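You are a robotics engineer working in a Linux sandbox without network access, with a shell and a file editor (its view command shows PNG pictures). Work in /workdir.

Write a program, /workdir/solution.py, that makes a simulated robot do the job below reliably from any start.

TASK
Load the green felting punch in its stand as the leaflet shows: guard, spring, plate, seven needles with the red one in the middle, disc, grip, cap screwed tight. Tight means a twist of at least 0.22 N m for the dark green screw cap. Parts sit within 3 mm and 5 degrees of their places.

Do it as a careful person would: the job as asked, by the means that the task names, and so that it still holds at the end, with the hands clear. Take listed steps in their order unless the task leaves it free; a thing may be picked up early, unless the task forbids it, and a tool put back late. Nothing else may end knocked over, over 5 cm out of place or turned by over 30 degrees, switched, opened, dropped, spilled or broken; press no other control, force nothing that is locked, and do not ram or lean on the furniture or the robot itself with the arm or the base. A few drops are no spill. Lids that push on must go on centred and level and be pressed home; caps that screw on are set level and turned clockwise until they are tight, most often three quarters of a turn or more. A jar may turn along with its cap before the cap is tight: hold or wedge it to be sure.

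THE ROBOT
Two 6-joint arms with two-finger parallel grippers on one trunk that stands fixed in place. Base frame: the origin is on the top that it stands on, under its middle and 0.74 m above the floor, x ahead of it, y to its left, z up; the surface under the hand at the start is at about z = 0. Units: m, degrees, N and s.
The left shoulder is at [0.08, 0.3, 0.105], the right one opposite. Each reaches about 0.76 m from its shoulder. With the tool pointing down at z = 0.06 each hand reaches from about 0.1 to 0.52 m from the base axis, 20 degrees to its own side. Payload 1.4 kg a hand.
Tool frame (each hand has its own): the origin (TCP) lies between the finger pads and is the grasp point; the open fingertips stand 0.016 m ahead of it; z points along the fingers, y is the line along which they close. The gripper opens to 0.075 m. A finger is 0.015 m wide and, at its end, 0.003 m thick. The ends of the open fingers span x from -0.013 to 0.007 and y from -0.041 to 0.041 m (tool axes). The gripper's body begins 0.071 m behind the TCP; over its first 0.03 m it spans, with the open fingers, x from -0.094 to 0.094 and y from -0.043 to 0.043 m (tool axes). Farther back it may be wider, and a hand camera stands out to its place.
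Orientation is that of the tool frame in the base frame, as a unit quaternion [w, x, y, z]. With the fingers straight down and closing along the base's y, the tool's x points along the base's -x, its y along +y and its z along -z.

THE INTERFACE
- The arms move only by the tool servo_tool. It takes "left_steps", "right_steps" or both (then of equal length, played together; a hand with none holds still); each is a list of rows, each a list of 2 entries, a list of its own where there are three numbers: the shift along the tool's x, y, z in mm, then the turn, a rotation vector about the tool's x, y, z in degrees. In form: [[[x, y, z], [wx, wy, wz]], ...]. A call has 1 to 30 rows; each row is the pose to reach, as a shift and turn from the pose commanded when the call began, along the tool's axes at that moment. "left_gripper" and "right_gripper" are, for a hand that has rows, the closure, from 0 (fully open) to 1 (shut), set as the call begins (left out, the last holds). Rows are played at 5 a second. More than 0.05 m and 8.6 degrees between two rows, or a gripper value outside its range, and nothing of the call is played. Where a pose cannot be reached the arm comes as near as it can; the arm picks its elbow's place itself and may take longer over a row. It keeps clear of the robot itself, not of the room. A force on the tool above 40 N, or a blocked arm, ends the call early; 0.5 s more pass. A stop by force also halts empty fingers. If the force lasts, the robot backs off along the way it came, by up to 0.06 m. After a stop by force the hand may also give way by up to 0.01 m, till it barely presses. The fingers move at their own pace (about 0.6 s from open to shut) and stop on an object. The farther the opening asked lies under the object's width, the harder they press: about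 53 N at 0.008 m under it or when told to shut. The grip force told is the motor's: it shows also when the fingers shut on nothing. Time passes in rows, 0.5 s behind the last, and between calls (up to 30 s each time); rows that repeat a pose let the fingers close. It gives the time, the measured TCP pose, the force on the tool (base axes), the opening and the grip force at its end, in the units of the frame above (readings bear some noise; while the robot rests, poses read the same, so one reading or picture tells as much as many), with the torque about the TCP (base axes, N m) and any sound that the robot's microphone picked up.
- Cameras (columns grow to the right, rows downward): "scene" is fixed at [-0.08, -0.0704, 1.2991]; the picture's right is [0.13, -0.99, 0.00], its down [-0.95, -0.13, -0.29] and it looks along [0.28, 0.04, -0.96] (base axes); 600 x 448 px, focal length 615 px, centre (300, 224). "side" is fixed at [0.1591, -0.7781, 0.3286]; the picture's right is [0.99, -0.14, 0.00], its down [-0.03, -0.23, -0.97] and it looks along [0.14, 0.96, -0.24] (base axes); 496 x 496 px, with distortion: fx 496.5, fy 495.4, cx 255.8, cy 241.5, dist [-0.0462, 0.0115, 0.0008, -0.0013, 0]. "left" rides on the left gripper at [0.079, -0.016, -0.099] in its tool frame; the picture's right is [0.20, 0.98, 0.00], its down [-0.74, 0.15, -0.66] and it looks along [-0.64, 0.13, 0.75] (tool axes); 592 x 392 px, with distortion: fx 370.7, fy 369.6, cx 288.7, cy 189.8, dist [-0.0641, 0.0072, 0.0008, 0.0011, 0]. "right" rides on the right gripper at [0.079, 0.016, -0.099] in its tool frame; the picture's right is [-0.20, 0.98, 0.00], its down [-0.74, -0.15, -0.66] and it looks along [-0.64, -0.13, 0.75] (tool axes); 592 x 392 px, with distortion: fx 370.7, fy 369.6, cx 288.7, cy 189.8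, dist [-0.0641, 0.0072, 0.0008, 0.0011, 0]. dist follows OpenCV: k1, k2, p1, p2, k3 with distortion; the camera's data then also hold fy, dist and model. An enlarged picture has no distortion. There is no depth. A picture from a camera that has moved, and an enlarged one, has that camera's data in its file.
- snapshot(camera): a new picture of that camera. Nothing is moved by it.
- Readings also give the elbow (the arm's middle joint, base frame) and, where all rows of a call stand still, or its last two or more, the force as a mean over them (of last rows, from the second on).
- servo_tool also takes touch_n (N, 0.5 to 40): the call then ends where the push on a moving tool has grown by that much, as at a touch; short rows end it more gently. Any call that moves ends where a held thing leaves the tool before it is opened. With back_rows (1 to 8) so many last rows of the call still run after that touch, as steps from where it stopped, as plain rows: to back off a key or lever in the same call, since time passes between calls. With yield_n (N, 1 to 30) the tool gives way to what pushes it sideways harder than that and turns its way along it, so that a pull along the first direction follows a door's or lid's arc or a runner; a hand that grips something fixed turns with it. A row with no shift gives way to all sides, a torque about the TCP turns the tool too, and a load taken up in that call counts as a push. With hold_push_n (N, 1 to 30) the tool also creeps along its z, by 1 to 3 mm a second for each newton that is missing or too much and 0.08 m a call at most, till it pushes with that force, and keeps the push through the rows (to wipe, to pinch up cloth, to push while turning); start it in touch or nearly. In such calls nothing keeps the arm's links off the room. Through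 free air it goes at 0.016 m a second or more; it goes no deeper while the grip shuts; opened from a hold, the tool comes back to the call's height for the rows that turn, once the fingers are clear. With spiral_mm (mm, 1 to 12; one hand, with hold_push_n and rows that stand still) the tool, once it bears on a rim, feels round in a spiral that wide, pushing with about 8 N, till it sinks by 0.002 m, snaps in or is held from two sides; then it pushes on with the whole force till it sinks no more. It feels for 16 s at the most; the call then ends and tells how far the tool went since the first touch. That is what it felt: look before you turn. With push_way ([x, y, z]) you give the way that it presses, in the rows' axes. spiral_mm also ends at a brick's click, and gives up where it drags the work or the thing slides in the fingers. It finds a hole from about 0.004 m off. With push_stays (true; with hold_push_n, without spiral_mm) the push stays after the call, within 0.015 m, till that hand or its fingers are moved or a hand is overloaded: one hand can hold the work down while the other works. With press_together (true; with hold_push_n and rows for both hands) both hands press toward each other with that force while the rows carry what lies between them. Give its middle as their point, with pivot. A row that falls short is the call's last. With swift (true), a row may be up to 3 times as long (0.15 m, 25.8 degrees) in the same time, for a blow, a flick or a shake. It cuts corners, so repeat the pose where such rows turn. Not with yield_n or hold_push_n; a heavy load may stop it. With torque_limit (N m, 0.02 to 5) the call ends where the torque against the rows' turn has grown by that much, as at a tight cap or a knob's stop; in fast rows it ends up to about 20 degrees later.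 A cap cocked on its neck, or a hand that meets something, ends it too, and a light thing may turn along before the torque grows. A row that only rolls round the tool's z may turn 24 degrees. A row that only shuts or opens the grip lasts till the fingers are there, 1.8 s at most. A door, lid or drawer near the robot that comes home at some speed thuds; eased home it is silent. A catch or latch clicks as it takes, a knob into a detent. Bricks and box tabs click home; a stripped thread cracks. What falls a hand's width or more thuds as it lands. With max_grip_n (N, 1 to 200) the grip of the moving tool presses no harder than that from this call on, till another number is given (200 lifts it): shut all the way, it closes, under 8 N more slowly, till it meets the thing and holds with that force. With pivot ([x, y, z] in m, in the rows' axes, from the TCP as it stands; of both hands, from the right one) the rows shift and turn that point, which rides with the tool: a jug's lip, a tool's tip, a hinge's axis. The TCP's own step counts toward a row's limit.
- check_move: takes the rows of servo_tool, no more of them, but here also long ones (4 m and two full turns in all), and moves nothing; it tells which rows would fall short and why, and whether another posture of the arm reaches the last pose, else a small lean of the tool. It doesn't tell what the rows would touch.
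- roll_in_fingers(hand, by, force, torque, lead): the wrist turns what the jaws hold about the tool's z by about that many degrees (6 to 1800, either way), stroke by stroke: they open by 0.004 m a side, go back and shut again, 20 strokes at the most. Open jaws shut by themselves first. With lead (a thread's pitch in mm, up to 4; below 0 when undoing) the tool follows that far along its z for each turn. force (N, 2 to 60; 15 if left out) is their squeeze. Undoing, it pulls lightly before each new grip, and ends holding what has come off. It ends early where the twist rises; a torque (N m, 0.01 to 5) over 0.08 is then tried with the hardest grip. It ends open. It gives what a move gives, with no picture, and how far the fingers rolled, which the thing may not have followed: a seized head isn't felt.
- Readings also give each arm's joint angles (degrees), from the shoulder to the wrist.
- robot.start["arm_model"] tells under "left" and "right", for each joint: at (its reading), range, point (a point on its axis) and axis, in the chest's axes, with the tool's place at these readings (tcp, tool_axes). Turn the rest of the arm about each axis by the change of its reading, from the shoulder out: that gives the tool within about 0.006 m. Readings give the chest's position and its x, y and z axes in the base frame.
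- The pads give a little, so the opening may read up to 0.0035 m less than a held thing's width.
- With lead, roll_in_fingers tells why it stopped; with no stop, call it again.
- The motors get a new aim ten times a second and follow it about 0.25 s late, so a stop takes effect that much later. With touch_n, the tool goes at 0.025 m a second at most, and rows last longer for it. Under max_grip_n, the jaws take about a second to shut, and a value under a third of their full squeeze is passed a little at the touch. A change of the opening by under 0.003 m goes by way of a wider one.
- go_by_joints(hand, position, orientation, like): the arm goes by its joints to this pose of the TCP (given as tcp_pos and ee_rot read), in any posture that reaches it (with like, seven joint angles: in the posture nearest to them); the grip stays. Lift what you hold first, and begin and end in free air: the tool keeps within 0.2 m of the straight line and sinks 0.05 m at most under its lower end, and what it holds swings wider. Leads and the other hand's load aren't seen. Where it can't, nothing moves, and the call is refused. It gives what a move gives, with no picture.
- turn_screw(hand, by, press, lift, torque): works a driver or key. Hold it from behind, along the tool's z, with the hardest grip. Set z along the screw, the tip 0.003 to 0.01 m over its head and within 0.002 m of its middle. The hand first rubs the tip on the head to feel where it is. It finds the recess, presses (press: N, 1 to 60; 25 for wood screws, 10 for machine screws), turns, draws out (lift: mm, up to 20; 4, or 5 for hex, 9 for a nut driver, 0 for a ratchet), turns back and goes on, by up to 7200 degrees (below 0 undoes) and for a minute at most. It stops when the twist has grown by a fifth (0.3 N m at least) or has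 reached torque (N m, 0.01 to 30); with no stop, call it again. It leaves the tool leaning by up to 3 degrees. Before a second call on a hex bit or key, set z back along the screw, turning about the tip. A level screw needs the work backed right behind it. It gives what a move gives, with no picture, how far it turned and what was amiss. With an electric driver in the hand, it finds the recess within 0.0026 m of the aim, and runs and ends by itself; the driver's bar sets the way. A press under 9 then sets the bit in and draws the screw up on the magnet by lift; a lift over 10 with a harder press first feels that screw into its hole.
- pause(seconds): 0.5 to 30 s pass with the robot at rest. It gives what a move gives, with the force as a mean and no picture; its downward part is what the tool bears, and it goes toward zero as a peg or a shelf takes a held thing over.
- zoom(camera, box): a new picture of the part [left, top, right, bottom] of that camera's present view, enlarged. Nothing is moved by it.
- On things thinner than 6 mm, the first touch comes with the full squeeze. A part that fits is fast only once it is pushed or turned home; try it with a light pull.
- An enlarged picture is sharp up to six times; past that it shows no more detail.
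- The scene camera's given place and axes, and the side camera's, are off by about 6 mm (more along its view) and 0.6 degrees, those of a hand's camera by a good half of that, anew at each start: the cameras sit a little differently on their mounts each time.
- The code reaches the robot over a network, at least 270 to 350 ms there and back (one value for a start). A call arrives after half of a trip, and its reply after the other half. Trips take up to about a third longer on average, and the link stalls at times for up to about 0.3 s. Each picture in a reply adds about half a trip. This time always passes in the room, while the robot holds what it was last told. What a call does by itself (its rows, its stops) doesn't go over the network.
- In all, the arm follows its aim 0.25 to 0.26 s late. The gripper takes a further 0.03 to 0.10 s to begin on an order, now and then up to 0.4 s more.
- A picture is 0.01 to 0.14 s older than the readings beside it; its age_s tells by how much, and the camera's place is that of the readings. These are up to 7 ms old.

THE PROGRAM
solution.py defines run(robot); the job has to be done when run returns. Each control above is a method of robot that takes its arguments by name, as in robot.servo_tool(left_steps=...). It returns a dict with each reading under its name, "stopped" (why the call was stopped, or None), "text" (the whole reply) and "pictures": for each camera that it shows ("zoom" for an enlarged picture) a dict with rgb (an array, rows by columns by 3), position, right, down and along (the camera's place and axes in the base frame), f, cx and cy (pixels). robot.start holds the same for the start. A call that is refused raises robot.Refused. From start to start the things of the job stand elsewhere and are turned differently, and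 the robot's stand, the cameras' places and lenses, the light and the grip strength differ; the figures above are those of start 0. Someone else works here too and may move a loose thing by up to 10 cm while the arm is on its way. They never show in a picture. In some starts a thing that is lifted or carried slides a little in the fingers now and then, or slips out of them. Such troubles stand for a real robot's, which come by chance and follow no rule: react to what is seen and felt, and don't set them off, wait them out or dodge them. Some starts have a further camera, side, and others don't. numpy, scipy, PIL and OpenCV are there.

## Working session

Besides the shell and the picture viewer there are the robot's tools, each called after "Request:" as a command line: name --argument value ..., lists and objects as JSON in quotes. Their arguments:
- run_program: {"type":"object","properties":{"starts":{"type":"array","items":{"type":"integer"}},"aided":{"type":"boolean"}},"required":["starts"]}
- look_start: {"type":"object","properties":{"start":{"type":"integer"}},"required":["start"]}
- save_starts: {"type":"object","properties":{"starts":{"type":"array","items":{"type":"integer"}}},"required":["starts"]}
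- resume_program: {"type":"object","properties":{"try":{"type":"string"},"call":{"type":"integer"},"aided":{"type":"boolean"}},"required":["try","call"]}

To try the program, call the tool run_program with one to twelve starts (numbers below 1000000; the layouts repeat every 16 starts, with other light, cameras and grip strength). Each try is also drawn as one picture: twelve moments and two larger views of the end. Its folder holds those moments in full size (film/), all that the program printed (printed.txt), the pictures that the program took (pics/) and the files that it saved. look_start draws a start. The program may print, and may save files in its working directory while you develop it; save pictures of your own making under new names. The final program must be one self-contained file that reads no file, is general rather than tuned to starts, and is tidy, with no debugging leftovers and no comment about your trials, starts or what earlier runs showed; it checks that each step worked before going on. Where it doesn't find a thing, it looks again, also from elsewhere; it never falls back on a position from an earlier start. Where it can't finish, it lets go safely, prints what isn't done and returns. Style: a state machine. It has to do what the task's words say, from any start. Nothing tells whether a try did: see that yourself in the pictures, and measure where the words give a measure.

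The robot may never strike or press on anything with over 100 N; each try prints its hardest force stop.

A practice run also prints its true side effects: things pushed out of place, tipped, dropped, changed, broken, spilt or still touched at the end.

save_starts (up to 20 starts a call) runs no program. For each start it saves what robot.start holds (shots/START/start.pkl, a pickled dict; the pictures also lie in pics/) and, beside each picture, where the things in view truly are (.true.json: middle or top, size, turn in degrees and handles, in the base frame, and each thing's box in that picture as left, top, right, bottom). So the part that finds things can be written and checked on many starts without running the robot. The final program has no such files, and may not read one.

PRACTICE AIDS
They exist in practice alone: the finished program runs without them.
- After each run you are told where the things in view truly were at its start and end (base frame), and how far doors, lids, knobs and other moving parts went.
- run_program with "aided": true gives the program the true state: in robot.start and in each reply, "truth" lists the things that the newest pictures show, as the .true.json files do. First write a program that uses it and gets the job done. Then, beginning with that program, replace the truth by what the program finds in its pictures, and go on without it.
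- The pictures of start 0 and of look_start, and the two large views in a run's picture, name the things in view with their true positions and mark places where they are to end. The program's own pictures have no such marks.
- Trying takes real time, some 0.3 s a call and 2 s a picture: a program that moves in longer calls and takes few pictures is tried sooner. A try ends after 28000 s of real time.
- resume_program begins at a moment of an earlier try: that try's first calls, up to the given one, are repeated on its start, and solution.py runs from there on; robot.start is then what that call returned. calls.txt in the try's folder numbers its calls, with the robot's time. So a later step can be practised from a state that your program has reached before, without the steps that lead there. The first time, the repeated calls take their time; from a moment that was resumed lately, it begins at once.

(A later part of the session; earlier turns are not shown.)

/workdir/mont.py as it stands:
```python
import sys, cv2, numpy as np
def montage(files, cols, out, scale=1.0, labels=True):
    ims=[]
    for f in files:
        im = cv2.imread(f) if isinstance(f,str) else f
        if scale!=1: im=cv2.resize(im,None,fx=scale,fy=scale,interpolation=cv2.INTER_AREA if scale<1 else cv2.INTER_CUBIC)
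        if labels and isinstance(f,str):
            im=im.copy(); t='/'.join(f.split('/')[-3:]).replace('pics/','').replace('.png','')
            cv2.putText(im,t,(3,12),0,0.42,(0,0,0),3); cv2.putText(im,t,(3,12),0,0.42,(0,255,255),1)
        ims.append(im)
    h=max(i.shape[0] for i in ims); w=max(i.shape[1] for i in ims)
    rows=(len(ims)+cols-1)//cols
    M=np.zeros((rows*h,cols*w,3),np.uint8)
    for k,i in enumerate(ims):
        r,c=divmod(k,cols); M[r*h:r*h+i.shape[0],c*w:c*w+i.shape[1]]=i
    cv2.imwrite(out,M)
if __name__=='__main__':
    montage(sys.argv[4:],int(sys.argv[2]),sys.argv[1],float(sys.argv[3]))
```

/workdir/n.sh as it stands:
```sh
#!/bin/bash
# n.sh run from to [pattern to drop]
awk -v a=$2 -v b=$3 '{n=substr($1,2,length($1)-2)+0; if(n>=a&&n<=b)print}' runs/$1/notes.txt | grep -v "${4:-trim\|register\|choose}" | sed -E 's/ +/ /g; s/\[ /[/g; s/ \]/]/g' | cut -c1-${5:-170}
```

Request:
run_program --starts '[108,109,110,111,112,113,114,115,116,117,119,120]' --aided true

```text
start 108: the program ran to its end; ended at 1009 s after 740 calls; force stops 0; side effects: none; picture: runs/051_start108/film.png
truly, at the start (base frame, m): clear guard tube middle [0.133, 0.03, 0.018], turned -136.0 degrees; guard spring middle [0.218, 0.035, 0.012], turned -109.0 degrees; white needle plate middle [0.222, 0.232, 0.013], turned 106.0 degrees; black pressure disc middle [0.262, -0.237, 0.007], turned 169.0 degrees; orange grip ring middle [0.135, -0.069, 0.01], turned -108.0 degrees; dark green screw cap middle [0.179, -0.156, 0.022], turned -77.0 degrees; beech needle rack middle [0.327, 0.147, 0.023], turned -91.0 degrees; folded teal t-shirt middle [0.293, -0.424, 0.03], turned -89.0 degrees; folded teal t-shirt middle [0.299, -0.419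, 0.01], turned -91.0 degrees; mended teal t-shirt middle [0.549, -0.417, 0.033], its own corners (two of the hem, then the upper outer ends) [[0.451, -0.443, 0.002], [0.542, -0.455, 0.002], [0.622, -0.484, 0.003], [0.508, -0.348, 0.003]], the middle of its top edge [0.651, -0.383, 0.009], 22% lying open; green punch barrel middle [0.265, -0.08, 0.07], turned -90.0 degrees; punch leaflet middle [0.539, 0.01, 0.133], turned -111.0 degrees
truly, at the end (base frame, m): clear guard tube middle [0.133, 0.03, 0.018], turned -136.0 degrees; guard spring middle [0.218, 0.035, 0.012], turned -109.0 degrees; white needle plate middle [0.222, 0.232, 0.013], turned 106.0 degrees; red topped needle middle [0.328, 0.118, 0.047], turned 13.0 degrees; yellow topped needle middle [0.326, 0.087, 0.048], turned 17.0 degrees; yellow topped needle middle [0.325, 0.056, 0.048], turned -7.0 degrees; black pressure disc middle [0.262, -0.237, 0.007], turned 169.0 degrees; orange grip ring middle [0.135, -0.069, 0.01], turned -108.0 degrees; dark green screw cap middle [0.179, -0.156, 0.022], turned -77.0 degrees; beech needle rack middle [0.327, 0.147, 0.023], turned -92.0 degrees; green punch barrel middle [0.265, -0.08, 0.07], turned -90.0 degrees; folded teal t-shirt middle [0.293, -0.424, 0.03], turned -89.0 degrees; punch leaflet middle [0.539, 0.01, 0.133], turned -111.0 degrees; folded teal t-shirt middle [0.299, -0.419, 0.01], turned -91.0 degrees; mended teal t-shirt middle [0.549, -0.417, 0.033], its own corners (two of the hem, then the upper outer ends) [[0.451, -0.443, 0.002], [0.542, -0.455, 0.002], [0.622, -0.484, 0.003], [0.508, -0.348, 0.003]], the middle of its top edge [0.651, -0.383, 0.009], 22% lying open
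Not done: red needle, needle 1, needle 2, needle 3, needle 4, needle 5, needle 6, disc, grip, cap, tightening the cap

start 109: the program ran to its end; ended at 938 s after 751 calls; force stops 0; side effects: none; picture: runs/051_start109/film.png
truly, at the start (base frame, m): clear guard tube middle [0.236, 0.228, 0.018], turned 90.0 degrees; guard spring middle [0.213, 0.16, 0.012], turned -118.0 degrees; white needle plate middle [0.004, 0.114, 0.013], turned -178.0 degrees; red topped needle middle [0.334, 0.071, 0.047], turned 1.0 degrees; yellow topped needle middle [0.334, 0.041, 0.047], turned 1.0 degrees; yellow topped needle middle [0.335, 0.011, 0.047], turned 1.0 degrees; yellow topped needle middle [0.332, 0.191, 0.047], turned 1.0 degrees; yellow topped needle middle [0.333, 0.161, 0.047], turned 1.0 degrees; yellow topped needle middle [0.333, 0.131, 0.047], turned 1.0 degrees; yellow topped needle middle [0.333, 0.101, 0.047], turned 1.0 degrees; black pressure disc middle [0.079, -0.075, 0.007], turned 102.0 degrees; orange grip ring middle [0.207, -0.154, 0.01], turned -76.0 degrees; dark green screw cap middle [0.316, -0.192, 0.022], turned -158.0 degrees; mended teal t-shirt middle [0.499, -0.367, 0.033], its own corners (two of the hem, then the upper outer ends) [[0.401, -0.393, 0.002], [0.492, -0.405, 0.002], [0.572, -0.434, 0.003], [0.458, -0.298, 0.003]], the middle of its top edge [0.601, -0.333, 0.009], 22% lying open; punch leaflet middle [0.502, 0.105, 0.133], turned -88.0 degrees; beech needle rack middle [0.331, 0.101, 0.023], turned -89.0 degrees
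truly, at the end (base frame, m): clear guard tube middle [0.236, 0.228, 0.018], turned 90.0 degrees; guard spring middle [0.213, 0.16, 0.012], turned -118.0 degrees; white needle plate middle [0.004, 0.114, 0.013], turned -178.0 degrees; red topped needle middle [0.334, 0.072, 0.047], turned 1.0 degrees; yellow topped needle middle [0.334, 0.041, 0.047], turned -15.0 degrees; yellow topped needle middle [0.335, 0.012, 0.047], turned 1.0 degrees; yellow topped needle middle [0.331, 0.192, 0.047], turned 36.0 degrees; yellow topped needle middle [0.332, 0.162, 0.047], turned 4.0 degrees; yellow topped needle middle [0.331, 0.131, 0.048], turned 35.0 degrees; yellow topped needle middle [0.332, 0.102, 0.048], turned 2.0 degrees; black pressure disc middle [0.079, -0.075, 0.007], turned 102.0 degrees; orange grip ring middle [0.207, -0.154, 0.01], turned -76.0 degrees; dark green screw cap middle [0.316, -0.192, 0.022], turned -158.0 degrees; beech needle rack middle [0.331, 0.101, 0.023], turned -89.0 degrees; punch leaflet middle [0.502, 0.105, 0.133], turned -88.0 degrees; green punch barrel middle [0.215, -0.03, 0.07], turned -90.0 degrees
Not done: red needle, needle 1, needle 2, needle 3, needle 4, needle 5, needle 6, disc, grip, cap, tightening the cap

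start 110: the program ran to its end; ended at 1057 s after 807 calls; force stops 0; side effects: none; picture: runs/051_start110/film.png
truly, at the start (base frame, m): clear guard tube middle [0.125, -0.159, 0.018], turned -71.0 degrees; guard spring middle [0.165, 0.071, 0.012], turned -88.0 degrees; white needle plate middle [0.106, 0.087, 0.013], turned -65.0 degrees; yellow topped needle middle [0.324, 0.06, 0.047], turned -7.0 degrees; yellow topped needle middle [0.32, 0.031, 0.047], turned -7.0 degrees; yellow topped needle middle [0.343, 0.209, 0.047], turned -7.0 degrees; yellow topped needle middle [0.331, 0.12, 0.047], turned -7.0 degrees; black pressure disc middle [0.347, -0.195, 0.007], turned -6.0 degrees; orange grip ring middle [0.208, -0.185, 0.01], turned 58.0 degrees; dark green screw cap middle [0.144, -0.056, 0.022], turned 112.0 degrees; folded teal t-shirt middle [0.293, -0.424, 0.03], turned -89.0 degrees; folded teal t-shirt middle [0.299, -0.419, 0.01], turned -91.0 degrees; mended teal t-shirt middle [0.549, -0.417, 0.033], its own corners (two of the hem, then the upper outer ends) [[0.451, -0.443, 0.002], [0.542, -0.455, 0.002], [0.622, -0.484, 0.003], [0.508, -0.348, 0.003]], the middle of its top edge [0.651, -0.383, 0.009], 22% lying open; beech needle rack middle [0.329, 0.12, 0.023], turned -97.0 degrees; punch leaflet middle [0.49, 0.072, 0.133], turned -91.0 degrees; green punch barrel middle [0.265, -0.08, 0.07], turned -90.0 degrees
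truly, at the end (base frame, m): clear guard tube middle [0.125, -0.159, 0.018], turned -71.0 degrees; guard spring middle [0.165, 0.071, 0.012], turned -88.0 degrees; white needle plate middle [0.106, 0.087, 0.013], turned -65.0 degrees; red topped needle middle [0.326, 0.09, 0.047], turned -8.0 degrees; yellow topped needle middle [0.321, 0.06, 0.047], turned -49.0 degrees; yellow topped needle middle [0.318, 0.032, 0.047], turned -5.0 degrees; yellow topped needle middle [0.343, 0.211, 0.047], turned 17.0 degrees; yellow topped needle middle [0.33, 0.121, 0.048], turned -18.0 degrees; black pressure disc middle [0.347, -0.195, 0.007], turned -6.0 degrees; orange grip ring middle [0.208, -0.185, 0.01], turned 58.0 degrees; dark green screw cap middle [0.144, -0.056, 0.022], turned 112.0 degrees; beech needle rack middle [0.328, 0.121, 0.023], turned -98.0 degrees; green punch barrel middle [0.265, -0.08, 0.07], turned -90.0 degrees; punch leaflet middle [0.49, 0.072, 0.133], turned -91.0 degrees; folded teal t-shirt middle [0.293, -0.424, 0.03], turned -89.0 degrees; folded teal t-shirt middle [0.299, -0.419, 0.01], turned -91.0 degrees
Not done: red needle, needle 1, needle 2, needle 3, needle 4, needle 5, needle 6, disc, grip, cap, tightening the cap

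start 111: the program ran to its end; ended at 1187 s after 852 calls; force stops 0; side effects: none; picture: runs/051_start111/film.png
truly, at the start (base frame, m): clear guard tube middle [0.232, 0.155, 0.018], turned 91.0 degrees; guard spring middle [0.241, 0.059, 0.012], turned -105.0 degrees; white needle plate middle [0.301, 0.255, 0.013], turned 123.0 degrees; yellow topped needle middle [0.381, 0.031, 0.047], turned 17.0 degrees; yellow topped needle middle [0.39, 0.002, 0.047], turned 17.0 degrees; yellow topped needle middle [0.347, 0.146, 0.047], turned 17.0 degrees; yellow topped needle middle [0.355, 0.117, 0.047], turned 17.0 degrees; black pressure disc middle [0.141, -0.16, 0.007], turned 1.0 degrees; orange grip ring middle [0.376, -0.166, 0.01], turned 60.0 degrees; dark green screw cap middle [0.162, -0.067, 0.022], turned 57.0 degrees; folded teal t-shirt middle [0.293, -0.424, 0.03], turned -89.0 degrees; folded teal t-shirt middle [0.299, -0.419, 0.01], turned -91.0 degrees; mended teal t-shirt middle [0.549, -0.417, 0.033], its own corners (two of the hem, then the upper outer ends) [[0.451, -0.443, 0.002], [0.542, -0.455, 0.002], [0.622, -0.484, 0.003], [0.508, -0.348, 0.003]], the middle of its top edge [0.651, -0.383, 0.009], 22% lying open; beech needle rack middle [0.362, 0.088, 0.023], turned -73.0 degrees; green punch barrel middle [0.265, -0.08, 0.07], turned -90.0 degrees; punch leaflet middle [0.54, -0.068, 0.133], turned -88.0 degrees
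truly, at the end (base frame, m): clear guard tube middle [0.232, 0.155, 0.018], turned 91.0 degrees; guard spring middle [0.241, 0.059, 0.012], turned -105.0 degrees; white needle plate middle [0.301, 0.255, 0.013], turned 123.0 degrees; red topped needle middle [0.361, 0.063, 0.048], turned -12.0 degrees; yellow topped needle middle [0.368, 0.036, 0.048], turned 36.0 degrees; yellow topped needle middle [0.376, 0.006, 0.047], turned -11.0 degrees; yellow topped needle middle [0.342, 0.152, 0.048], turned -14.0 degrees; yellow topped needle middle [0.349, 0.124, 0.049], turned 21.0 degrees; yellow topped needle middle [0.356, 0.093, 0.047], turned 13.0 degrees; black pressure disc middle [0.141, -0.16, 0.007], turned 1.0 degrees; orange grip ring middle [0.376, -0.166, 0.01], turned 60.0 degrees; dark green screw cap middle [0.162, -0.067, 0.022], turned 57.0 degrees; beech needle rack middle [0.354, 0.093, 0.023], turned -77.0 degrees; green punch barrel middle [0.265, -0.08, 0.07], turned -90.0 degrees; folded teal t-shirt middle [0.293, -0.424, 0.03], turned -89.0 degrees; punch leaflet middle [0.54, -0.068, 0.133], turned -88.0 degrees
Not done: red needle, needle 1, needle 2, needle 3, needle 4, needle 5, needle 6, disc, grip, cap, tightening the cap

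start 112: the program ran to its end; ended at 1023 s after 768 calls; force stops 0; side effects: none; picture: runs/051_start112/film.png
truly, at the start (base frame, m): clear guard tube middle [0.395, 0.05, 0.018], turned -106.0 degrees; guard spring middle [0.127, 0.062, 0.012], turned -66.0 degrees; white needle plate middle [0.171, 0.214, 0.013], turned -75.0 degrees; black pressure disc middle [0.386, -0.07, 0.007], turned 136.0 degrees; orange grip ring middle [0.265, -0.167, 0.01], turned -101.0 degrees; dark green screw cap middle [0.318, -0.26, 0.022], turned -25.0 degrees; folded teal t-shirt middle [0.293, -0.424, 0.03], turned -89.0 degrees; folded teal t-shirt middle [0.299, -0.419, 0.01], turned -91.0 degrees; beech needle rack middle [0.318, 0.116, 0.023], turned -94.0 degrees; mended teal t-shirt middle [0.549, -0.417, 0.033], its own corners (two of the hem, then the upper outer ends) [[0.451, -0.443, 0.002], [0.542, -0.455, 0.002], [0.622, -0.484, 0.003], [0.508, -0.348, 0.003]], the middle of its top edge [0.651, -0.383, 0.009], 22% lying open; green punch barrel middle [0.265, -0.08, 0.07], turned -90.0 degrees; punch leaflet middle [0.575, -0.021, 0.133], turned -78.0 degrees
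truly, at the end (base frame, m): clear guard tube middle [0.395, 0.05, 0.018], turned -106.0 degrees; guard spring middle [0.127, 0.062, 0.012], turned -66.0 degrees; white needle plate middle [0.171, 0.214, 0.013], turned -75.0 degrees; yellow topped needle middle [0.325, 0.209, 0.048], turned 30.0 degrees; yellow topped needle middle [0.325, 0.178, 0.047], turned 14.0 degrees; yellow topped needle middle [0.322, 0.148, 0.047], turned -4.0 degrees; black pressure disc middle [0.386, -0.07, 0.007], turned 136.0 degrees; orange grip ring middle [0.265, -0.167, 0.01], turned -101.0 degrees; dark green screw cap middle [0.318, -0.26, 0.022], turned -25.0 degrees; beech needle rack middle [0.318, 0.118, 0.023], turned -94.0 degrees; folded teal t-shirt middle [0.293, -0.424, 0.03], turned -89.0 degrees; folded teal t-shirt middle [0.299, -0.419, 0.01], turned -91.0 degrees; green punch barrel middle [0.265, -0.08, 0.07], turned -90.0 degrees; punch leaflet middle [0.575, -0.021, 0.133], turned -78.0 degrees; mended teal t-shirt middle [0.549, -0.417, 0.033], its own corners (two of the hem, then the upper outer ends) [[0.451, -0.443, 0.002], [0.542, -0.455, 0.002], [0.622, -0.484, 0.003], [0.508, -0.348, 0.003]], the middle of its top edge [0.651, -0.383, 0.009], 22% lying open
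Not done: red needle, needle 1, needle 2, needle 3, needle 4, needle 5, needle 6, disc, grip, cap, tightening the cap

start 113: the program ran to its end; ended at 994 s after 746 calls; force stops 0; side effects: none; picture: runs/051_start113/film.png
truly, at the start (base frame, m): clear guard tube middle [0.138, -0.154, 0.018], turned -65.0 degrees; guard spring middle [0.267, 0.175, 0.012], turned -53.0 degrees; white needle plate middle [0.204, 0.316, 0.013], turned -54.0 degrees; red topped needle middle [0.393, 0.207, 0.047], turned 11.0 degrees; yellow topped needle middle [0.399, 0.178, 0.047], turned 11.0 degrees; yellow topped needle middle [0.371, 0.325, 0.047], turned 11.0 degrees; yellow topped needle middle [0.376, 0.296, 0.047], turned 11.0 degrees; yellow topped needle middle [0.382, 0.266, 0.047], turned 11.0 degrees; yellow topped needle middle [0.388, 0.237, 0.047], turned 11.0 degrees; black pressure disc middle [0.286, -0.114, 0.007], turned -72.0 degrees; orange grip ring middle [0.37, -0.115, 0.01], turned -105.0 degrees; dark green screw cap middle [0.133, 0.028, 0.022], turned 114.0 degrees; beech needle rack middle [0.385, 0.236, 0.023], turned -79.0 degrees; folded teal t-shirt middle [0.293, -0.324, 0.03], turned -89.0 degrees; folded teal t-shirt middle [0.299, -0.319, 0.01], turned -91.0 degrees; mended teal t-shirt middle [0.549, -0.317, 0.033], its own corners (two of the hem, then the upper outer ends) [[0.451, -0.343, 0.002], [0.542, -0.355, 0.002], [0.622, -0.384, 0.003], [0.508, -0.248, 0.003]], the middle of its top edge [0.651, -0.283, 0.009], 22% lying open
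truly, at the end (base frame, m): clear guard tube middle [0.138, -0.154, 0.018], turned -65.0 degrees; guard spring middle [0.267, 0.175, 0.012], turned -53.0 degrees; white needle plate middle [0.204, 0.316, 0.013], turned -54.0 degrees; red topped needle middle [0.392, 0.207, 0.047], turned 10.0 degrees; yellow topped needle middle [0.397, 0.179, 0.047], turned 20.0 degrees; yellow topped needle middle [0.402, 0.148, 0.048], turned 11.0 degrees; yellow topped needle middle [0.371, 0.325, 0.047], turned -9.0 degrees; yellow topped needle middle [0.376, 0.295, 0.047], turned -25.0 degrees; yellow topped needle middle [0.382, 0.266, 0.047], turned 10.0 degrees; yellow topped needle middle [0.387, 0.238, 0.047], turned 24.0 degrees; black pressure disc middle [0.286, -0.114, 0.007], turned -72.0 degrees; orange grip ring middle [0.37, -0.115, 0.01], turned -105.0 degrees; dark green screw cap middle [0.133, 0.028, 0.022], turned 114.0 degrees; beech needle rack middle [0.385, 0.237, 0.023], turned -80.0 degrees; punch leaflet middle [0.555, 0.101, 0.133], turned -92.0 degrees; green punch barrel middle [0.265, 0.02, 0.07], turned -90.0 degrees
Not done: red needle, needle 1, needle 2, needle 3, needle 4, needle 5, needle 6, disc, grip, cap, tightening the cap

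start 114: the program ran to its end; ended at 1024 s after 735 calls; force stops 0; side effects: none; picture: runs/051_start114/film.png
truly, at the start (base frame, m): clear guard tube middle [0.068, 0.125, 0.018], turned 61.0 degrees; guard spring middle [0.165, 0.087, 0.012], turned -122.0 degrees; white needle plate middle [0.237, 0.305, 0.013], turned 40.0 degrees; yellow topped needle middle [0.347, 0.057, 0.047], turned 9.0 degrees; yellow topped needle middle [0.338, 0.116, 0.047], turned 9.0 degrees; black pressure disc middle [0.172, -0.013, 0.007], turned 178.0 degrees; orange grip ring middle [0.193, -0.204, 0.01], turned -86.0 degrees; dark green screw cap middle [0.374, -0.064, 0.022], turned 128.0 degrees; folded teal t-shirt middle [0.293, -0.424, 0.03], turned -89.0 degrees; folded teal t-shirt middle [0.299, -0.419, 0.01], turned -91.0 degrees; beech needle rack middle [0.336, 0.116, 0.023], turned -81.0 degrees; mended teal t-shirt middle [0.549, -0.417, 0.033], its own corners (two of the hem, then the upper outer ends) [[0.451, -0.443, 0.002], [0.542, -0.455, 0.002], [0.622, -0.484, 0.003], [0.508, -0.348, 0.003]], the middle of its top edge [0.651, -0.383, 0.009], 22% lying open; green punch barrel middle [0.265, -0.08, 0.07], turned -90.0 degrees; punch leaflet middle [0.547, 0.057, 0.133], turned -83.0 degrees
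truly, at the end (base frame, m): clear guard tube middle [0.068, 0.125, 0.018], turned 61.0 degrees; guard spring middle [0.165, 0.087, 0.012], turned -122.0 degrees; white needle plate middle [0.237, 0.305, 0.013], turned 40.0 degrees; red topped needle middle [0.343, 0.089, 0.047], turned 9.0 degrees; yellow topped needle middle [0.347, 0.058, 0.047], turned 3.0 degrees; yellow topped needle middle [0.334, 0.147, 0.047], turned 25.0 degrees; yellow topped needle middle [0.337, 0.116, 0.048], turned -7.0 degrees; black pressure disc middle [0.172, -0.013, 0.007], turned 178.0 degrees; orange grip ring middle [0.193, -0.204, 0.01], turned -86.0 degrees; dark green screw cap middle [0.374, -0.064, 0.022], turned 128.0 degrees; beech needle rack middle [0.336, 0.117, 0.023], turned -81.0 degrees; folded teal t-shirt middle [0.293, -0.424, 0.03], turned -89.0 degrees; green punch barrel middle [0.265, -0.08, 0.07], turned -90.0 degrees; punch leaflet middle [0.547, 0.057, 0.133], turned -83.0 degrees; folded teal t-shirt middle [0.299, -0.419, 0.01], turned -91.0 degrees; mended teal t-shirt middle [0.549, -0.417, 0.033], its own corners (two of the hem, then the upper outer ends) [[0.451, -0.443, 0.002], [0.542, -0.455, 0.002], [0.622, -0.484, 0.003], [0.508, -0.348, 0.003]], the middle of its top edge [0.651, -0.383, 0.009], 22% lying open
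Not done: red needle, needle 1, needle 2, needle 3, needle 4, needle 5, needle 6, disc, grip, cap, tightening the cap

start 115: the program ran to its end; ended at 1014 s after 772 calls; force stops 0; side effects: none; picture: runs/051_start115/film.png
truly, at the start (base frame, m): clear guard tube middle [0.194, 0.193, 0.018], turned -83.0 degrees; guard spring middle [0.188, 0.114, 0.012], turned -128.0 degrees; white needle plate middle [0.253, 0.206, 0.013], turned -9.0 degrees; yellow topped needle middle [0.338, 0.22, 0.047], turned -2.0 degrees; yellow topped needle middle [0.337, 0.19, 0.047], turned -2.0 degrees; black pressure disc middle [0.259, -0.19, 0.007], turned 130.0 degrees; orange grip ring middle [0.119, -0.12, 0.01], turned -69.0 degrees; dark green screw cap middle [0.197, 0.014, 0.022], turned 94.0 degrees; beech needle rack middle [0.333, 0.13, 0.023], turned -92.0 degrees; punch leaflet middle [0.509, 0.111, 0.133], turned -85.0 degrees; folded teal t-shirt middle [0.293, -0.424, 0.03], turned -89.0 degrees; folded teal t-shirt middle [0.299, -0.419, 0.01], turned -91.0 degrees; mended teal t-shirt middle [0.549, -0.417, 0.033], its own corners (two of the hem, then the upper outer ends) [[0.451, -0.443, 0.002], [0.542, -0.455, 0.002], [0.622, -0.484, 0.003], [0.508, -0.348, 0.003]], the middle of its top edge [0.651, -0.383, 0.009], 22% lying open; green punch barrel middle [0.265, -0.08, 0.07], turned -90.0 degrees; carder side wall middle [0.407, -0.253, -0.314], turned 0.0 degrees; carder side wall middle [0.407, -0.207, -0.314], turned 0.0 degrees
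truly, at the end (base frame, m): clear guard tube middle [0.194, 0.193, 0.018], turned -83.0 degrees; guard spring middle [0.188, 0.114, 0.012], turned -128.0 degrees; white needle plate middle [0.253, 0.206, 0.013], turned -9.0 degrees; red topped needle middle [0.316, 0.113, 0.048], turned -6.0 degrees; yellow topped needle middle [0.313, 0.083, 0.048], turned -7.0 degrees; yellow topped needle middle [0.31, 0.055, 0.047], turned 7.0 degrees; yellow topped needle middle [0.332, 0.232, 0.048], turned 3.0 degrees; yellow topped needle middle [0.328, 0.203, 0.048], turned -6.0 degrees; yellow topped needle middle [0.324, 0.175, 0.048], turned 77.0 degrees; yellow topped needle middle [0.317, 0.145, 0.047], turned 117.0 degrees; black pressure disc middle [0.259, -0.19, 0.007], turned 130.0 degrees; orange grip ring middle [0.119, -0.12, 0.01], turned -69.0 degrees; dark green screw cap middle [0.197, 0.014, 0.022], turned 94.0 degrees; beech needle rack middle [0.319, 0.143, 0.023], turned -97.0 degrees; punch leaflet middle [0.509, 0.111, 0.133], turned -85.0 degrees; folded teal t-shirt middle [0.293, -0.424, 0.03], turned -89.0 degrees
Not done: red needle, needle 1, needle 2, needle 3, needle 4, needle 5, needle 6, disc, grip, cap, tightening the cap

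start 116: the program ran to its end; ended at 1043 s after 780 calls; force stops 0; side effects: none; picture: runs/051_start116/film.png
truly, at the start (base frame, m): clear guard tube middle [0.357, 0.227, 0.018], turned 75.0 degrees; guard spring middle [0.132, -0.011, 0.012], turned -98.0 degrees; white needle plate middle [0.177, 0.168, 0.013], turned -130.0 degrees; red topped needle middle [0.362, 0.017, 0.047], turned 25.0 degrees; yellow topped needle middle [0.375, -0.011, 0.047], turned 25.0 degrees; yellow topped needle middle [0.387, -0.038, 0.047], turned 25.0 degrees; yellow topped needle middle [0.312, 0.126, 0.047], turned 25.0 degrees; yellow topped needle middle [0.325, 0.098, 0.047], turned 25.0 degrees; yellow topped needle middle [0.337, 0.071, 0.047], turned 25.0 degrees; yellow topped needle middle [0.35, 0.044, 0.047], turned 25.0 degrees; black pressure disc middle [0.166, -0.194, 0.007], turned 81.0 degrees; orange grip ring middle [0.391, -0.289, 0.01], turned 47.0 degrees; dark green screw cap middle [0.376, -0.118, 0.022], turned 74.0 degrees; green punch barrel middle [0.265, -0.13, 0.07], turned -90.0 degrees; folded teal t-shirt middle [0.293, -0.474, 0.03], turned -89.0 degrees; folded teal t-shirt middle [0.299, -0.469, 0.01], turned -91.0 degrees
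truly, at the end (base frame, m): clear guard tube middle [0.357, 0.227, 0.018], turned 75.0 degrees; guard spring middle [0.132, -0.011, 0.012], turned -98.0 degrees; white needle plate middle [0.177, 0.168, 0.013], turned -130.0 degrees; red topped needle middle [0.36, 0.014, 0.048], turned 3.0 degrees; yellow topped needle middle [0.374, -0.012, 0.047], turned 24.0 degrees; yellow topped needle middle [0.385, -0.038, 0.047], turned 37.0 degrees; yellow topped needle middle [0.31, 0.125, 0.048], turned 24.0 degrees; yellow topped needle middle [0.324, 0.097, 0.047], turned 5.0 degrees; yellow topped needle middle [0.335, 0.07, 0.048], turned 24.0 degrees; yellow topped needle middle [0.349, 0.043, 0.047], turned 24.0 degrees; black pressure disc middle [0.166, -0.194, 0.007], turned 81.0 degrees; orange grip ring middle [0.391, -0.289, 0.01], turned 47.0 degrees; dark green screw cap middle [0.376, -0.118, 0.022], turned 74.0 degrees; beech needle rack middle [0.347, 0.042, 0.023], turned -66.0 degrees; green punch barrel middle [0.265, -0.13, 0.07], turned -90.0 degrees; punch leaflet middle [0.571, -0.102, 0.133], turned -88.0 degrees
Not done: red needle, needle 1, needle 2, needle 3, needle 4, needle 5, needle 6, disc, grip, cap, tightening the cap

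start 117: the program ran to its end; ended at 1039 s after 795 calls; force stops 0; side effects: none; picture: runs/051_start117/film.png
truly, at the start (base frame, m): clear guard tube middle [0.396, -0.073, 0.018], turned 10.0 degrees; guard spring middle [0.232, 0.099, 0.012], turned -87.0 degrees; white needle plate middle [0.228, 0.226, 0.013], turned 178.0 degrees; black pressure disc middle [0.25, -0.192, 0.007], turned -113.0 degrees; orange grip ring middle [0.173, -0.169, 0.01], turned -146.0 degrees; dark green screw cap middle [0.099, -0.081, 0.022], turned 102.0 degrees; folded teal t-shirt middle [0.293, -0.424, 0.03], turned -89.0 degrees; folded teal t-shirt middle [0.299, -0.419, 0.01], turned -91.0 degrees; mended teal t-shirt middle [0.549, -0.417, 0.033], its own corners (two of the hem, then the upper outer ends) [[0.451, -0.443, 0.002], [0.542, -0.455, 0.002], [0.622, -0.484, 0.003], [0.508, -0.348, 0.003]], the middle of its top edge [0.651, -0.383, 0.009], 22% lying open; beech needle rack middle [0.352, 0.084, 0.023], turned -86.0 degrees; green punch barrel middle [0.265, -0.08, 0.07], turned -90.0 degrees; punch leaflet middle [0.564, -0.017, 0.133], turned -81.0 degrees
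truly, at the end (base frame, m): clear guard tube middle [0.396, -0.073, 0.018], turned 10.0 degrees; guard spring middle [0.232, 0.099, 0.012], turned -87.0 degrees; white needle plate middle [0.228, 0.226, 0.013], turned 178.0 degrees; red topped needle middle [0.354, 0.055, 0.048], turned -28.0 degrees; yellow topped needle middle [0.357, 0.026, 0.048], turned 4.0 degrees; yellow topped needle middle [0.353, 0.085, 0.047], turned -21.0 degrees; black pressure disc middle [0.25, -0.192, 0.007], turned -113.0 degrees; orange grip ring middle [0.173, -0.169, 0.01], turned -146.0 degrees; dark green screw cap middle [0.099, -0.081, 0.022], turned 102.0 degrees; beech needle rack middle [0.351, 0.085, 0.023], turned -86.0 degrees; green punch barrel middle [0.265, -0.08, 0.07], turned -90.0 degrees; folded teal t-shirt middle [0.293, -0.424, 0.03], turned -89.0 degrees; punch leaflet middle [0.564, -0.017, 0.133], turned -81.0 degrees; folded teal t-shirt middle [0.299, -0.419, 0.01], turned -91.0 degrees; mended teal t-shirt middle [0.549, -0.417, 0.033], its own corners (two of the hem, then the upper outer ends) [[0.451, -0.443, 0.002], [0.542, -0.455, 0.002], [0.622, -0.484, 0.003], [0.508, -0.348, 0.003]], the middle of its top edge [0.651, -0.383, 0.009], 22% lying open
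Not done: red needle, needle 1, needle 2, needle 3, needle 4, needle 5, needle 6, disc, grip, cap, tightening the cap

start 119: the program ran to its end; ended at 1012 s after 781 calls; force stops 0; side effects: none; picture: runs/051_start119/film.png
truly, at the start (base frame, m): clear guard tube middle [0.356, -0.137, 0.018], turned 21.0 degrees; guard spring middle [0.216, 0.058, 0.012], turned -75.0 degrees; white needle plate middle [0.256, 0.243, 0.013], turned 115.0 degrees; red topped needle middle [0.36, 0.105, 0.047], turned -20.0 degrees; yellow topped needle middle [0.35, 0.076, 0.047], turned -20.0 degrees; yellow topped needle middle [0.339, 0.048, 0.047], turned -20.0 degrees; yellow topped needle middle [0.402, 0.217, 0.047], turned -20.0 degrees; yellow topped needle middle [0.391, 0.189, 0.047], turned -20.0 degrees; yellow topped needle middle [0.381, 0.161, 0.047], turned -20.0 degrees; yellow topped needle middle [0.37, 0.133, 0.047], turned -20.0 degrees; black pressure disc middle [0.394, -0.043, 0.007], turned -41.0 degrees; orange grip ring middle [0.123, -0.084, 0.01], turned 54.0 degrees; dark green screw cap middle [0.244, -0.236, 0.022], turned 101.0 degrees; beech needle rack middle [0.368, 0.133, 0.023], turned -110.0 degrees; folded teal t-shirt middle [0.293, -0.424, 0.03], turned -89.0 degrees; folded teal t-shirt middle [0.299, -0.419, 0.01], turned -91.0 degrees
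truly, at the end (base frame, m): clear guard tube middle [0.356, -0.137, 0.018], turned 21.0 degrees; guard spring middle [0.216, 0.058, 0.012], turned -75.0 degrees; white needle plate middle [0.256, 0.243, 0.013], turned 115.0 degrees; red topped needle middle [0.361, 0.105, 0.047], turned -20.0 degrees; yellow topped needle middle [0.349, 0.077, 0.048], turned -43.0 degrees; yellow topped needle middle [0.34, 0.049, 0.047], turned -20.0 degrees; yellow topped needle middle [0.401, 0.218, 0.047], turned -37.0 degrees; yellow topped needle middle [0.391, 0.19, 0.047], turned -14.0 degrees; yellow topped needle middle [0.381, 0.163, 0.047], turned 15.0 degrees; yellow topped needle middle [0.369, 0.134, 0.048], turned -45.0 degrees; black pressure disc middle [0.394, -0.043, 0.007], turned -41.0 degrees; orange grip ring middle [0.123, -0.084, 0.01], turned 54.0 degrees; dark green screw cap middle [0.244, -0.236, 0.022], turned 101.0 degrees; beech needle rack middle [0.369, 0.134, 0.023], turned -110.0 degrees; green punch barrel middle [0.265, -0.08, 0.07], turned -90.0 degrees; punch leaflet middle [0.566, 0.031, 0.133], turned -89.0 degrees
Not done: red needle, needle 1, needle 2, needle 3, needle 4, needle 5, needle 6, disc, grip, cap, tightening the cap

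start 120: the program ran to its end; ended at 253 s after 176 calls; force stops 0; side effects: none; picture: runs/051_start120/film.png
truly, at the start (base frame, m): clear guard tube middle [0.158, -0.126, 0.018], turned 1.0 degrees; guard spring middle [0.245, 0.095, 0.012], turned 167.0 degrees; white needle plate middle [0.181, 0.246, 0.013], turned 12.0 degrees; red topped needle middle [0.361, 0.122, 0.047], turned -21.0 degrees; yellow topped needle middle [0.35, 0.095, 0.047], turned -21.0 degrees; yellow topped needle middle [0.339, 0.067, 0.047], turned -21.0 degrees; yellow topped needle middle [0.404, 0.234, 0.047], turned -21.0 degrees; yellow topped needle middle [0.393, 0.206, 0.047], turned -21.0 degrees; yellow topped needle middle [0.382, 0.178, 0.047], turned -21.0 degrees; yellow topped needle middle [0.371, 0.15, 0.047], turned -21.0 degrees; black pressure disc middle [0.383, -0.007, 0.007], turned -50.0 degrees; orange grip ring middle [0.389, -0.122, 0.01], turned -158.0 degrees; dark green screw cap middle [0.194, -0.02, 0.022], turned -178.0 degrees; beech needle rack middle [0.369, 0.151, 0.023], turned -111.0 degrees; folded teal t-shirt middle [0.293, -0.424, 0.03], turned -89.0 degrees; folded teal t-shirt middle [0.299, -0.419, 0.01], turned -91.0 degrees
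truly, at the end (base frame, m): clear guard tube middle [0.158, -0.126, 0.018], turned 1.0 degrees; guard spring middle [0.245, 0.095, 0.012], turned 167.0 degrees; white needle plate middle [0.181, 0.246, 0.013], turned 12.0 degrees; red topped needle middle [0.361, 0.122, 0.047], turned -21.0 degrees; yellow topped needle middle [0.35, 0.095, 0.047], turned -21.0 degrees; yellow topped needle middle [0.339, 0.067, 0.047], turned -21.0 degrees; yellow topped needle middle [0.404, 0.234, 0.047], turned -21.0 degrees; yellow topped needle middle [0.393, 0.206, 0.047], turned -21.0 degrees; yellow topped needle middle [0.382, 0.178, 0.047], turned -21.0 degrees; yellow topped needle middle [0.371, 0.15, 0.047], turned -21.0 degrees; black pressure disc middle [0.383, -0.007, 0.007], turned -50.0 degrees; orange grip ring middle [0.389, -0.122, 0.01], turned -158.0 degrees; dark green screw cap middle [0.194, -0.02, 0.022], turned -178.0 degrees; beech needle rack middle [0.369, 0.151, 0.023], turned -111.0 degrees; folded teal t-shirt middle [0.293, -0.424, 0.03], turned -89.0 degrees; folded teal t-shirt middle [0.299, -0.419, 0.01], turned -91.0 degrees
Not done: red needle, needle 1, needle 2, needle 3, needle 4, needle 5, needle 6, disc, grip, cap, tightening the cap
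```

```bash
cd /workdir; grep -c TRIAL runs/051_*/notes.txt | tr '\n' ' '; grep "JAM\|TROUBLE\|CRASH" runs/051_*/notes.txt | cut -c1-200; grep -h "nipped" runs/051_*/notes.txt | awk '{print $3}' | sort -n | uniq -c | tr '\n' ';';  grep -h "gripped" runs/051_*/notes.txt | awk '{print $3}' | sort -n | uniq -c | tr '\n' ';'; grep -h "] calibrate" runs/051_*/notes.txt | awk '{print $NF}' | sort -n | head -5
```

```text
runs/051_start108/notes.txt:35 runs/051_start109/notes.txt:35 runs/051_start110/notes.txt:35 runs/051_start111/notes.txt:41 runs/051_start112/notes.txt:35 runs/051_start113/notes.txt:35 runs/051_start114/notes.txt:35 runs/051_start115/notes.txt:35 runs/051_start116/notes.txt:35 runs/051_start117/notes.txt:35 runs/051_start119/notes.txt:35 runs/051_start120/notes.txt:0 runs/051_start111/notes.txt:[714] TRIAL 4 5 JAM -30 -40 0.8 [-11.   4.   2.  -4.   2.] 16
runs/051_start115/notes.txt:[725] TRIAL 3 4 JAM 25 10 1.1 [-4.  4.  5. -4.  1.] 24
runs/051_start115/notes.txt:[770] TRIAL 4 1 JAM -30 -15 0.8 [-10.   4.   2.  -2.   2.] 20
runs/051_start120/notes.txt:[118] TROUBLE read_rack the rack is not where it was
runs/051_start120/notes.txt:[140] TROUBLE read_rack the rack is not where it was
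runs/051_start120/notes.txt:[159] TROUBLE read_rack the rack is not where it was
runs/051_start120/notes.txt:[175] TROUBLE read_rack the rack is not where it was
      8 0.0;      5 0.6;    116 0.7;    170 0.8;     81 0.9;     16 1.0;      3 1.1;      1 0.6;     26 0.7;     85 0.8;    106 0.9;    118 1.0;     37 1.1;     15 1.2;      3 1.4;0.72
0.75
0.75
0.75
0.75
```

```bash
cd /workdir && for x in "111 697 714" "115 700 725" "115 749 770"; do set -- $x; ./n.sh 051_start$1 $2 $3 trim 150; echo; done; grep -v "trim\|calibrate" runs/051_start120/notes.txt | cut -c1-170 | head -40; python3 -c "
import cv2,glob,numpy as np
from mont import montage
fs=sorted(glob.glob('runs/051_start120/dbg/*'));print(fs)
montage([f for f in fs if 'rack' in f or 'standing' in f][:6],3,'v/a.jpg',.6)"
```

```text
[698] TRIAL 4 4 - 10 5 0.8 [0. 0. 0. 0. 0.] 10
[701] line up 6.5 [0.33 0.07 -0.49 -1.22] -0.45 -0.5 0.83
[702] nipped 0.6
[706] line up 14.0 [-0.91 -0.89 -0.84 -0.77] 1.83 -1.0 0.83
[709] line up 14.0 [0.18 0.14 0.08 -0.01] 0.7 -1.25 0.84
[710] gripped 1.1
[714] TRIAL 4 5 JAM -30 -40 0.8 [-11. 4. 2. -4. 2.] 16

[701] TRIAL 3 3 - 15 10 1.0 [0. 0. 0. 0. 0.] 17
[704] line up 6.5 [0.55 0.51 0.43 0.32] 0.8 0.75 0.81
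[706] line up 6.5 [0.19 0.17 0.12 0.06] 0.89 0.75 0.79
[707] nipped 0.8
[711] line up 14.0 [2.87 2.3 1.06 -0.56] -0.94 3.99 0.79
[718] line up 14.0 [1.68 0.98 -0.55 -2.55] -0.35 3.74 0.79
[720] line up 14.0 [0.14 -0.4 -1.56 -3.08] -0.17 3.99 0.74
[721] gripped 1.2
[725] TRIAL 3 4 JAM 25 10 1.1 [-4. 4. 5. -4. 1.] 24

[750] TRIAL 4 0 - -15 -15 1.0 [0. 0. 0. 0. 0.] 17
[755] line up 6.5 [-0.9 -1.02 -1.29 -1.64] 0.1 -1.5 0.8
[757] line up 6.5 [0.51 0.28 -0.21 -0.85] 0.46 -1.25 0.81
[758] nipped 0.8
[761] line up 14.0 [-1.2 -1.02 -0.63 -0.11] 1.71 -1.75 0.86
[765] line up 14.0 [-0.48 -0.25 0.24 0.88] 0.54 -1.5 0.83
[766] gripped 1.0
[770] TRIAL 4 1 JAM -30 -15 0.8 [-10. 4. 2. -2. 2.] 20

[0] STATE prepare guard t 0
[1] mount left [ 2.68 -1.29  0.13] 0.95
[5] mount right [-2.02 -2.72  4.99] 0.93
[8] STATE survey guard t 9.8
[21] found leaflet 0.97
[21] found
[21] found rack 0.76
[22] standing [366.28 149.03  -8.26] -21.66 0.68
[22] found cap 0.85 189,-22; cap 0.82 189,-22; disc 0.80 378,-10; grip 0.60 382,-125; grip 0.59 382,-125; disc 0.57 375,-11; spring 0.48 242,93; guard 0.48 153,-127; spri
[22] STATE search guard t 15.9
[22] tight vantage 11.54 [145.42 -39.34 134.51  82.03  82.51 110.6 ]
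[45] found
[45] found
[53] found
[53] found
[61] found barrel 0.55 265,-104;
[61] standing [ 278.58 -108.89  -14.53] -6.49 0.49
[61] found
[68] REFUSED go_by_joints it found no way there; nothing moved
[83] errors left [ 5.68  0.92  0.5   0.42  2.17  0.81 40.83 -4.6   3.86 -0.22] [0.28 0.59 0.62 0.25 0.18 0.06]
[107] errors right [ -6.6   -0.27   0.44  -2.07   0.11  -7.02 -28.2    6.57   1.04   0.1 ] [0.29 0.52 0.36 0.06 0.1  0.15]
[110] STATE choose guard t 168.4
[110] STATE read_rack red needle t 168.4
[118] rack left [  7.38 -11.13  10.69] 6.41 0.0 0.3
[118] TROUBLE read_rack the rack is not where it was
[118] STATE recover red needle t 178.4
[118] STATE survey red needle t 178.4
[131] found leaflet 0.97
[131] found
[131] found rack 0.75
[132] standing [366.27 149.02  -8.25] -21.66 0.68
[132] found cap 0.86 189,-22; cap 0.83 189,-22; disc 0.80 377,-10; grip 0.60 382,-125; grip 0.59 382,-125; disc 0.55 375,-11; disc 0.37 385,-126; disc 0.36 385,-126; cap 
[132] STATE choose red needle t 187.4
[132] STATE read_rack red needle t 187.4
[140] rack left [  5.68 -17.68   8.06] 7.76 0.0 0.24
[140] TROUBLE read_rack the rack is not where it was
[140] STATE recover red needle t 205.7
[140] STATE survey red needle t 205.7
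[153] found leaflet 0.97
[153] found
['runs/051_start120/dbg/0001_mount.jpg', 'runs/051_start120/dbg/0005_mount.jpg', 'runs/051_start120/dbg/0022_standing.jpg', 'runs/051_start120/dbg/0045_search.jpg', 'runs/051_start120/dbg/0053_search.jpg', 'runs/051_start120/dbg/0061_search.jpg', 'runs/051_start120/dbg/0061_standing.jpg', 'runs/051_start120/dbg/0066_cal.jpg', 'runs/051_start120/dbg/0069_cal.jpg', 'runs/051_start120/dbg/0073_cal.jpg', 'runs/051_start120/dbg/0079_cal.jpg', 'runs/051_start120/dbg/0083_cal.jpg', 'runs/051_start120/dbg/0091_cal.jpg', 'runs/051_start120/dbg/0095_cal.jpg', 'runs/051_start120/dbg/0099_cal.jpg', 'runs/051_start120/dbg/0103_cal.jpg', 'runs/051_start120/dbg/0107_cal.jpg', 'runs/051_start120/dbg/0118_rack.jpg', 'runs/051_start120/dbg/0132_standing.jpg', 'runs/051_start120/dbg/0140_rack.jpg', 'runs/051_start120/dbg/0154_standing.jpg', 'runs/051_start120/dbg/0159_rack.jpg', 'runs/051_start120/dbg/0170_standing.jpg', 'runs/051_start120/dbg/0175_rack.jpg']
```

View /workdir/v/a.jpg

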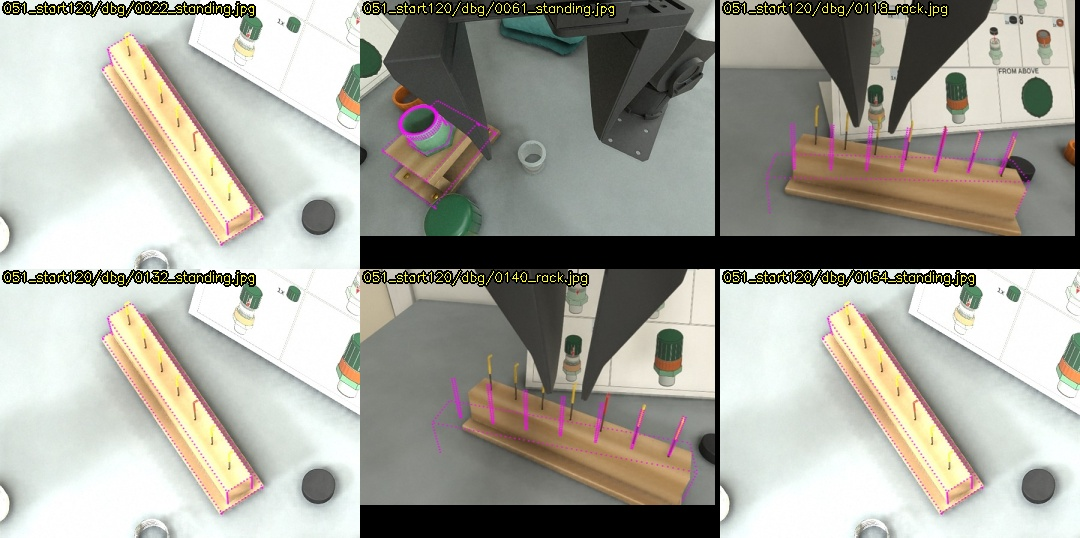

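```bash
cd /workdir && cat src/scene.py; ls shots/0 shots/0/pics; du -sh shots runs; df -h . | tail -1
```

```text
TABLE = np.mgrid[-80:531:10, -420:441:10, 0:1].reshape(3, -1).T


class Plan:
    """What a view shows of a level over the table, as if from straight above: rows along x, a pixel a mm."""

    def __init__(self, view, height, cast):
        level = TABLE + UP * height
        seen = level[view.shows(view.project(level))]
        self.corner, far = seen.min(0), seen.max(0)
        grid = np.moveaxis(np.mgrid[:far[0] - self.corner[0] + 1, :far[1] - self.corner[1] + 1, :1][..., 0], 0, -1)
        self.rgb = view.sample(view.project(grid + self.corner))
        self.tone = tones(self.rgb) - cast

    def peaks(self, scores, count):
        """The highest local maxima of a map, as (score, point)."""
        cells = np.argwhere(scores == cv2.dilate(scores, np.ones((21, 21))))
        cells = cells[np.argsort(-scores[tuple(cells.T)])[:count]]
        return [(scores[x, y], self.corner + [x, y, 0]) for x, y in cells]

    def ring(self, centre, inner, outer):
        """The tones between two radii round a point."""
        points = join([circle(radius, 0, 60) for radius in np.linspace(inner, outer, 4)])[0] + centre - self.corner
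        cells = np.clip(np.round(points[:, :2]).astype(int), 0, np.array(self.tone.shape[:2]) - 1)
        return self.tone[tuple(cells.T)]

    def match(self, image, pattern, reach, yaws):
        """The upright pose at which pattern(x, y) lies best on a map, and how well."""
        grid, found = np.mgrid[-reach:reach + 1, -reach:reach + 1], []
        for yaw in yaws:
            kernel = pattern(*np.tensordot(upright([0, 0, 0], -yaw)[:2, :2], grid, 1)).astype(np.float32)
            scores = cv2.filter2D(image, -1, kernel / kernel[kernel > 0].sum(), borderType=cv2.BORDER_CONSTANT)
            found += [(score, upright(point * [1, 1, 0], yaw)) for score, point in self.peaks(scores, 1)]
        return max(found, key=lambda item: item[0])[::-1]


def tones(rgb):
    """Lightness, redness and blueness, on a logarithmic scale."""
    return np.log(rgb + 12) @ np.array([[1, 3, 0], [1, -3, -3], [1, 0, 3]], np.float32) / 3


def colour_cast(views):
    """The tint that a camera gives to the grey table."""
    pixels = [view.project(TABLE) for view in views]
    table = np.vstack([tones(view.sample(at))[view.shows(at)] for view, at in zip(views, pixels)])
    return np.median(table, 0) * np.float32([0, 1, 1])


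@dataclass(frozen=True)
class Top:
    """How a round part looks from above."""

    height: float
    radii: tuple    # of the edges of its top
    rim: tuple      # the radii between which it is judged
    looks: tuple    # lightness against the table, redness, blueness and speckle of the rim, lightness of the middle
    leeway: tuple

    def candidates(self, view, cast):
        """The places that the part may have in a view, as (score, point)."""
        plan = Plan(view, self.height, cast)
        points, tangents = join([circle(radius, 0) for radius in self.radii])
        kernel = np.zeros((61, 61, 2), np.float32)
        np.add.at(kernel, tuple(np.round(points[:, :2] + 30).astype(int).T), doubled(tangents[:, :2] * [-1, 1]))
        field = edge_field(plan.rgb, 0.7)
        roundness = sum(cv2.filter2D(field[..., k], -1, kernel[..., k]) for k in range(2)) / len(points)
        for score, centre in plan.peaks(roundness, 12):
            rim, table = plan.ring(centre, *self.rim), np.median(plan.ring(centre, 28, 40)[:, 0])
            speckle = np.abs(rim[3:, 0] - rim[:-3, 0]).mean()
            looks = np.r_[np.median(rim, 0) - [table, 0, 0], speckle, np.median(plan.ring(centre, 3, 9)[:, 0]) - table]
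            record("top", score=score, centre=centre, looks=looks)  #dev
            yield score - 0.13 * np.linalg.norm((looks - self.looks) / self.leeway), centre * [1, 1, 0]


TOPS = {
    "barrel": Top(92, (19.8, 17.5), (18.2, 19.2), (0.15, -0.22, -0.18, 0.1, -0.7), (0.25, 0.05, 0.05, 0.06, 0.4)),
    "guard": Top(35, (17, 13.2), (14.3, 15.9), (0.25, -0.01, 0, 0.02, -0.1), (0.08, 0.04, 0.04, 0.025, 0.18)),
    "spring": Top(16, (16.5, 14.9), (14.5, 16.9), (-0.2, 0.01, 0.01, 0.13, -0.25), (0.12, 0.04, 0.04, 0.04, 0.12)),
    "plate": Top(25, (19.6, 17), (13, 18.5), (0.32, 0.04, -0.04, 0.05, 0.44), (0.12, 0.04, 0.04, 0.03, 0.12)),
    "disc": Top(10, (16.4,), (9, 13), (-0.87, 0.03, 0, 0.02, -0.85), (0.17, 0.05, 0.05, 0.025, 0.17)),
    "grip": Top(20, (24.8, 21.3), (22.4, 23.8), (-0.06, 0.54, -0.64, 0.05, -0.4), (0.25, 0.12, 0.18, 0.08, 0.3)),
    "cap": Top(38, (24.5,), (14, 22), (-0.5, -0.57, -0.3, 0.07, -0.48), (0.25, 0.15, 0.07, 0.06, 0.3))}


def find_round(names, views):
    """The poses that round parts may have in the views of one camera, as (name, pose), the likeliest first."""
    cast = colour_cast(views)
    found = [(score, name, upright(point)) for name in names for view in views
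             for score, point in TOPS[name].candidates(view, cast) if score > 0.3]
    note("found", *(f"{n} {s:.2f} {T[0, 3]:.0f},{T[1, 3]:.0f};" for s, n, T in sorted(found, key=lambda item: -item[0])))  #dev
    return [item[1:] for item in sorted(found, key=lambda item: -item[0])]


def find_rack(view):
    """The rough pose of the rack: a long strip of wood with bare table round it."""
    plan = Plan(view, 25, colour_cast([view]))
    wood = np.clip((plan.tone[..., 1] - plan.tone[..., 2]) / 0.2 - 1, 0, 1)
    T, score = plan.match(wood, lambda x, y: 1.5 * oblong(x, y, (25, 110)) - 0.5 * oblong(x, y, (45, 135)),
                          145, range(-90, 90, 3))
    note("found rack", score)  #dev
    return T if score > 0.55 else None


def find_leaflet(view):
    """The pose of the leaflet's lower edge, with x pointing toward its back."""
    plan = Plan(view, 0, colour_cast([view]))
    white = plan.tone[..., 0] - np.abs(plan.tone[..., 1] - plan.tone[..., 2])
    step = np.clip(white - np.roll(white, 7, axis=0), 0, 0.25) / 0.25
    step[:250] = 0
    T, score = plan.match(step, lambda x, y: 1.0 * oblong(x - 3, y, (2, 210)), 215, np.arange(-45, 45, 0.75))
    note("found leaflet", score)  #dev
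    return T if score > 0.35 else None


def bare_spots(view):
    """The points of the table round which a view shows nothing coloured."""
    plan = Plan(view, 0, colour_cast([view]))
    coloured = cv2.dilate(np.abs(cv2.blur(plan.tone[..., 1], (9, 9))), np.ones((91, 91))) > 0.1
    return np.argwhere(~coloured[::20, ::20]) * 20 + plan.corner[:2]


def standing(view, T, height):
    """The pose on the table of a thing seen at T, going by the line of sight to a height on it."""
    return upright(view.on_level(view.project(apply(T, UP * height)), height) * [1, 1, 0], bearing(T[:2, 0]))


def find_standing(view, shapes, T, spins):
    """The exact pose of shapes that stand together on the table near T, or None."""
    group = Group([(shape, np.eye(4)) for shape in shapes])
    T, support = find(view, group, T, shift=30, tilt=0.01, spin=90, span=10, depths=(-24, 0, 24), spins=spins)
    note("standing", T[:3, 3], bearing(T[:2, 0]), support); show("standing", [view], [(group, T)])  #dev
    return standing(view, T, 50) if support > 0.4 else None
shots/0:
pics
start.pkl

shots/0/pics:
000_left.json
000_left.png
000_left.true.json
000_right.json
000_right.png
000_right.true.json
000_scene.json
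000_scene.png
000_scene.true.json
000_side.json
000_side.png
000_side.true.json
132M	shots
16G	runs
/dev/vda        252G   19G   63G  24% /
```

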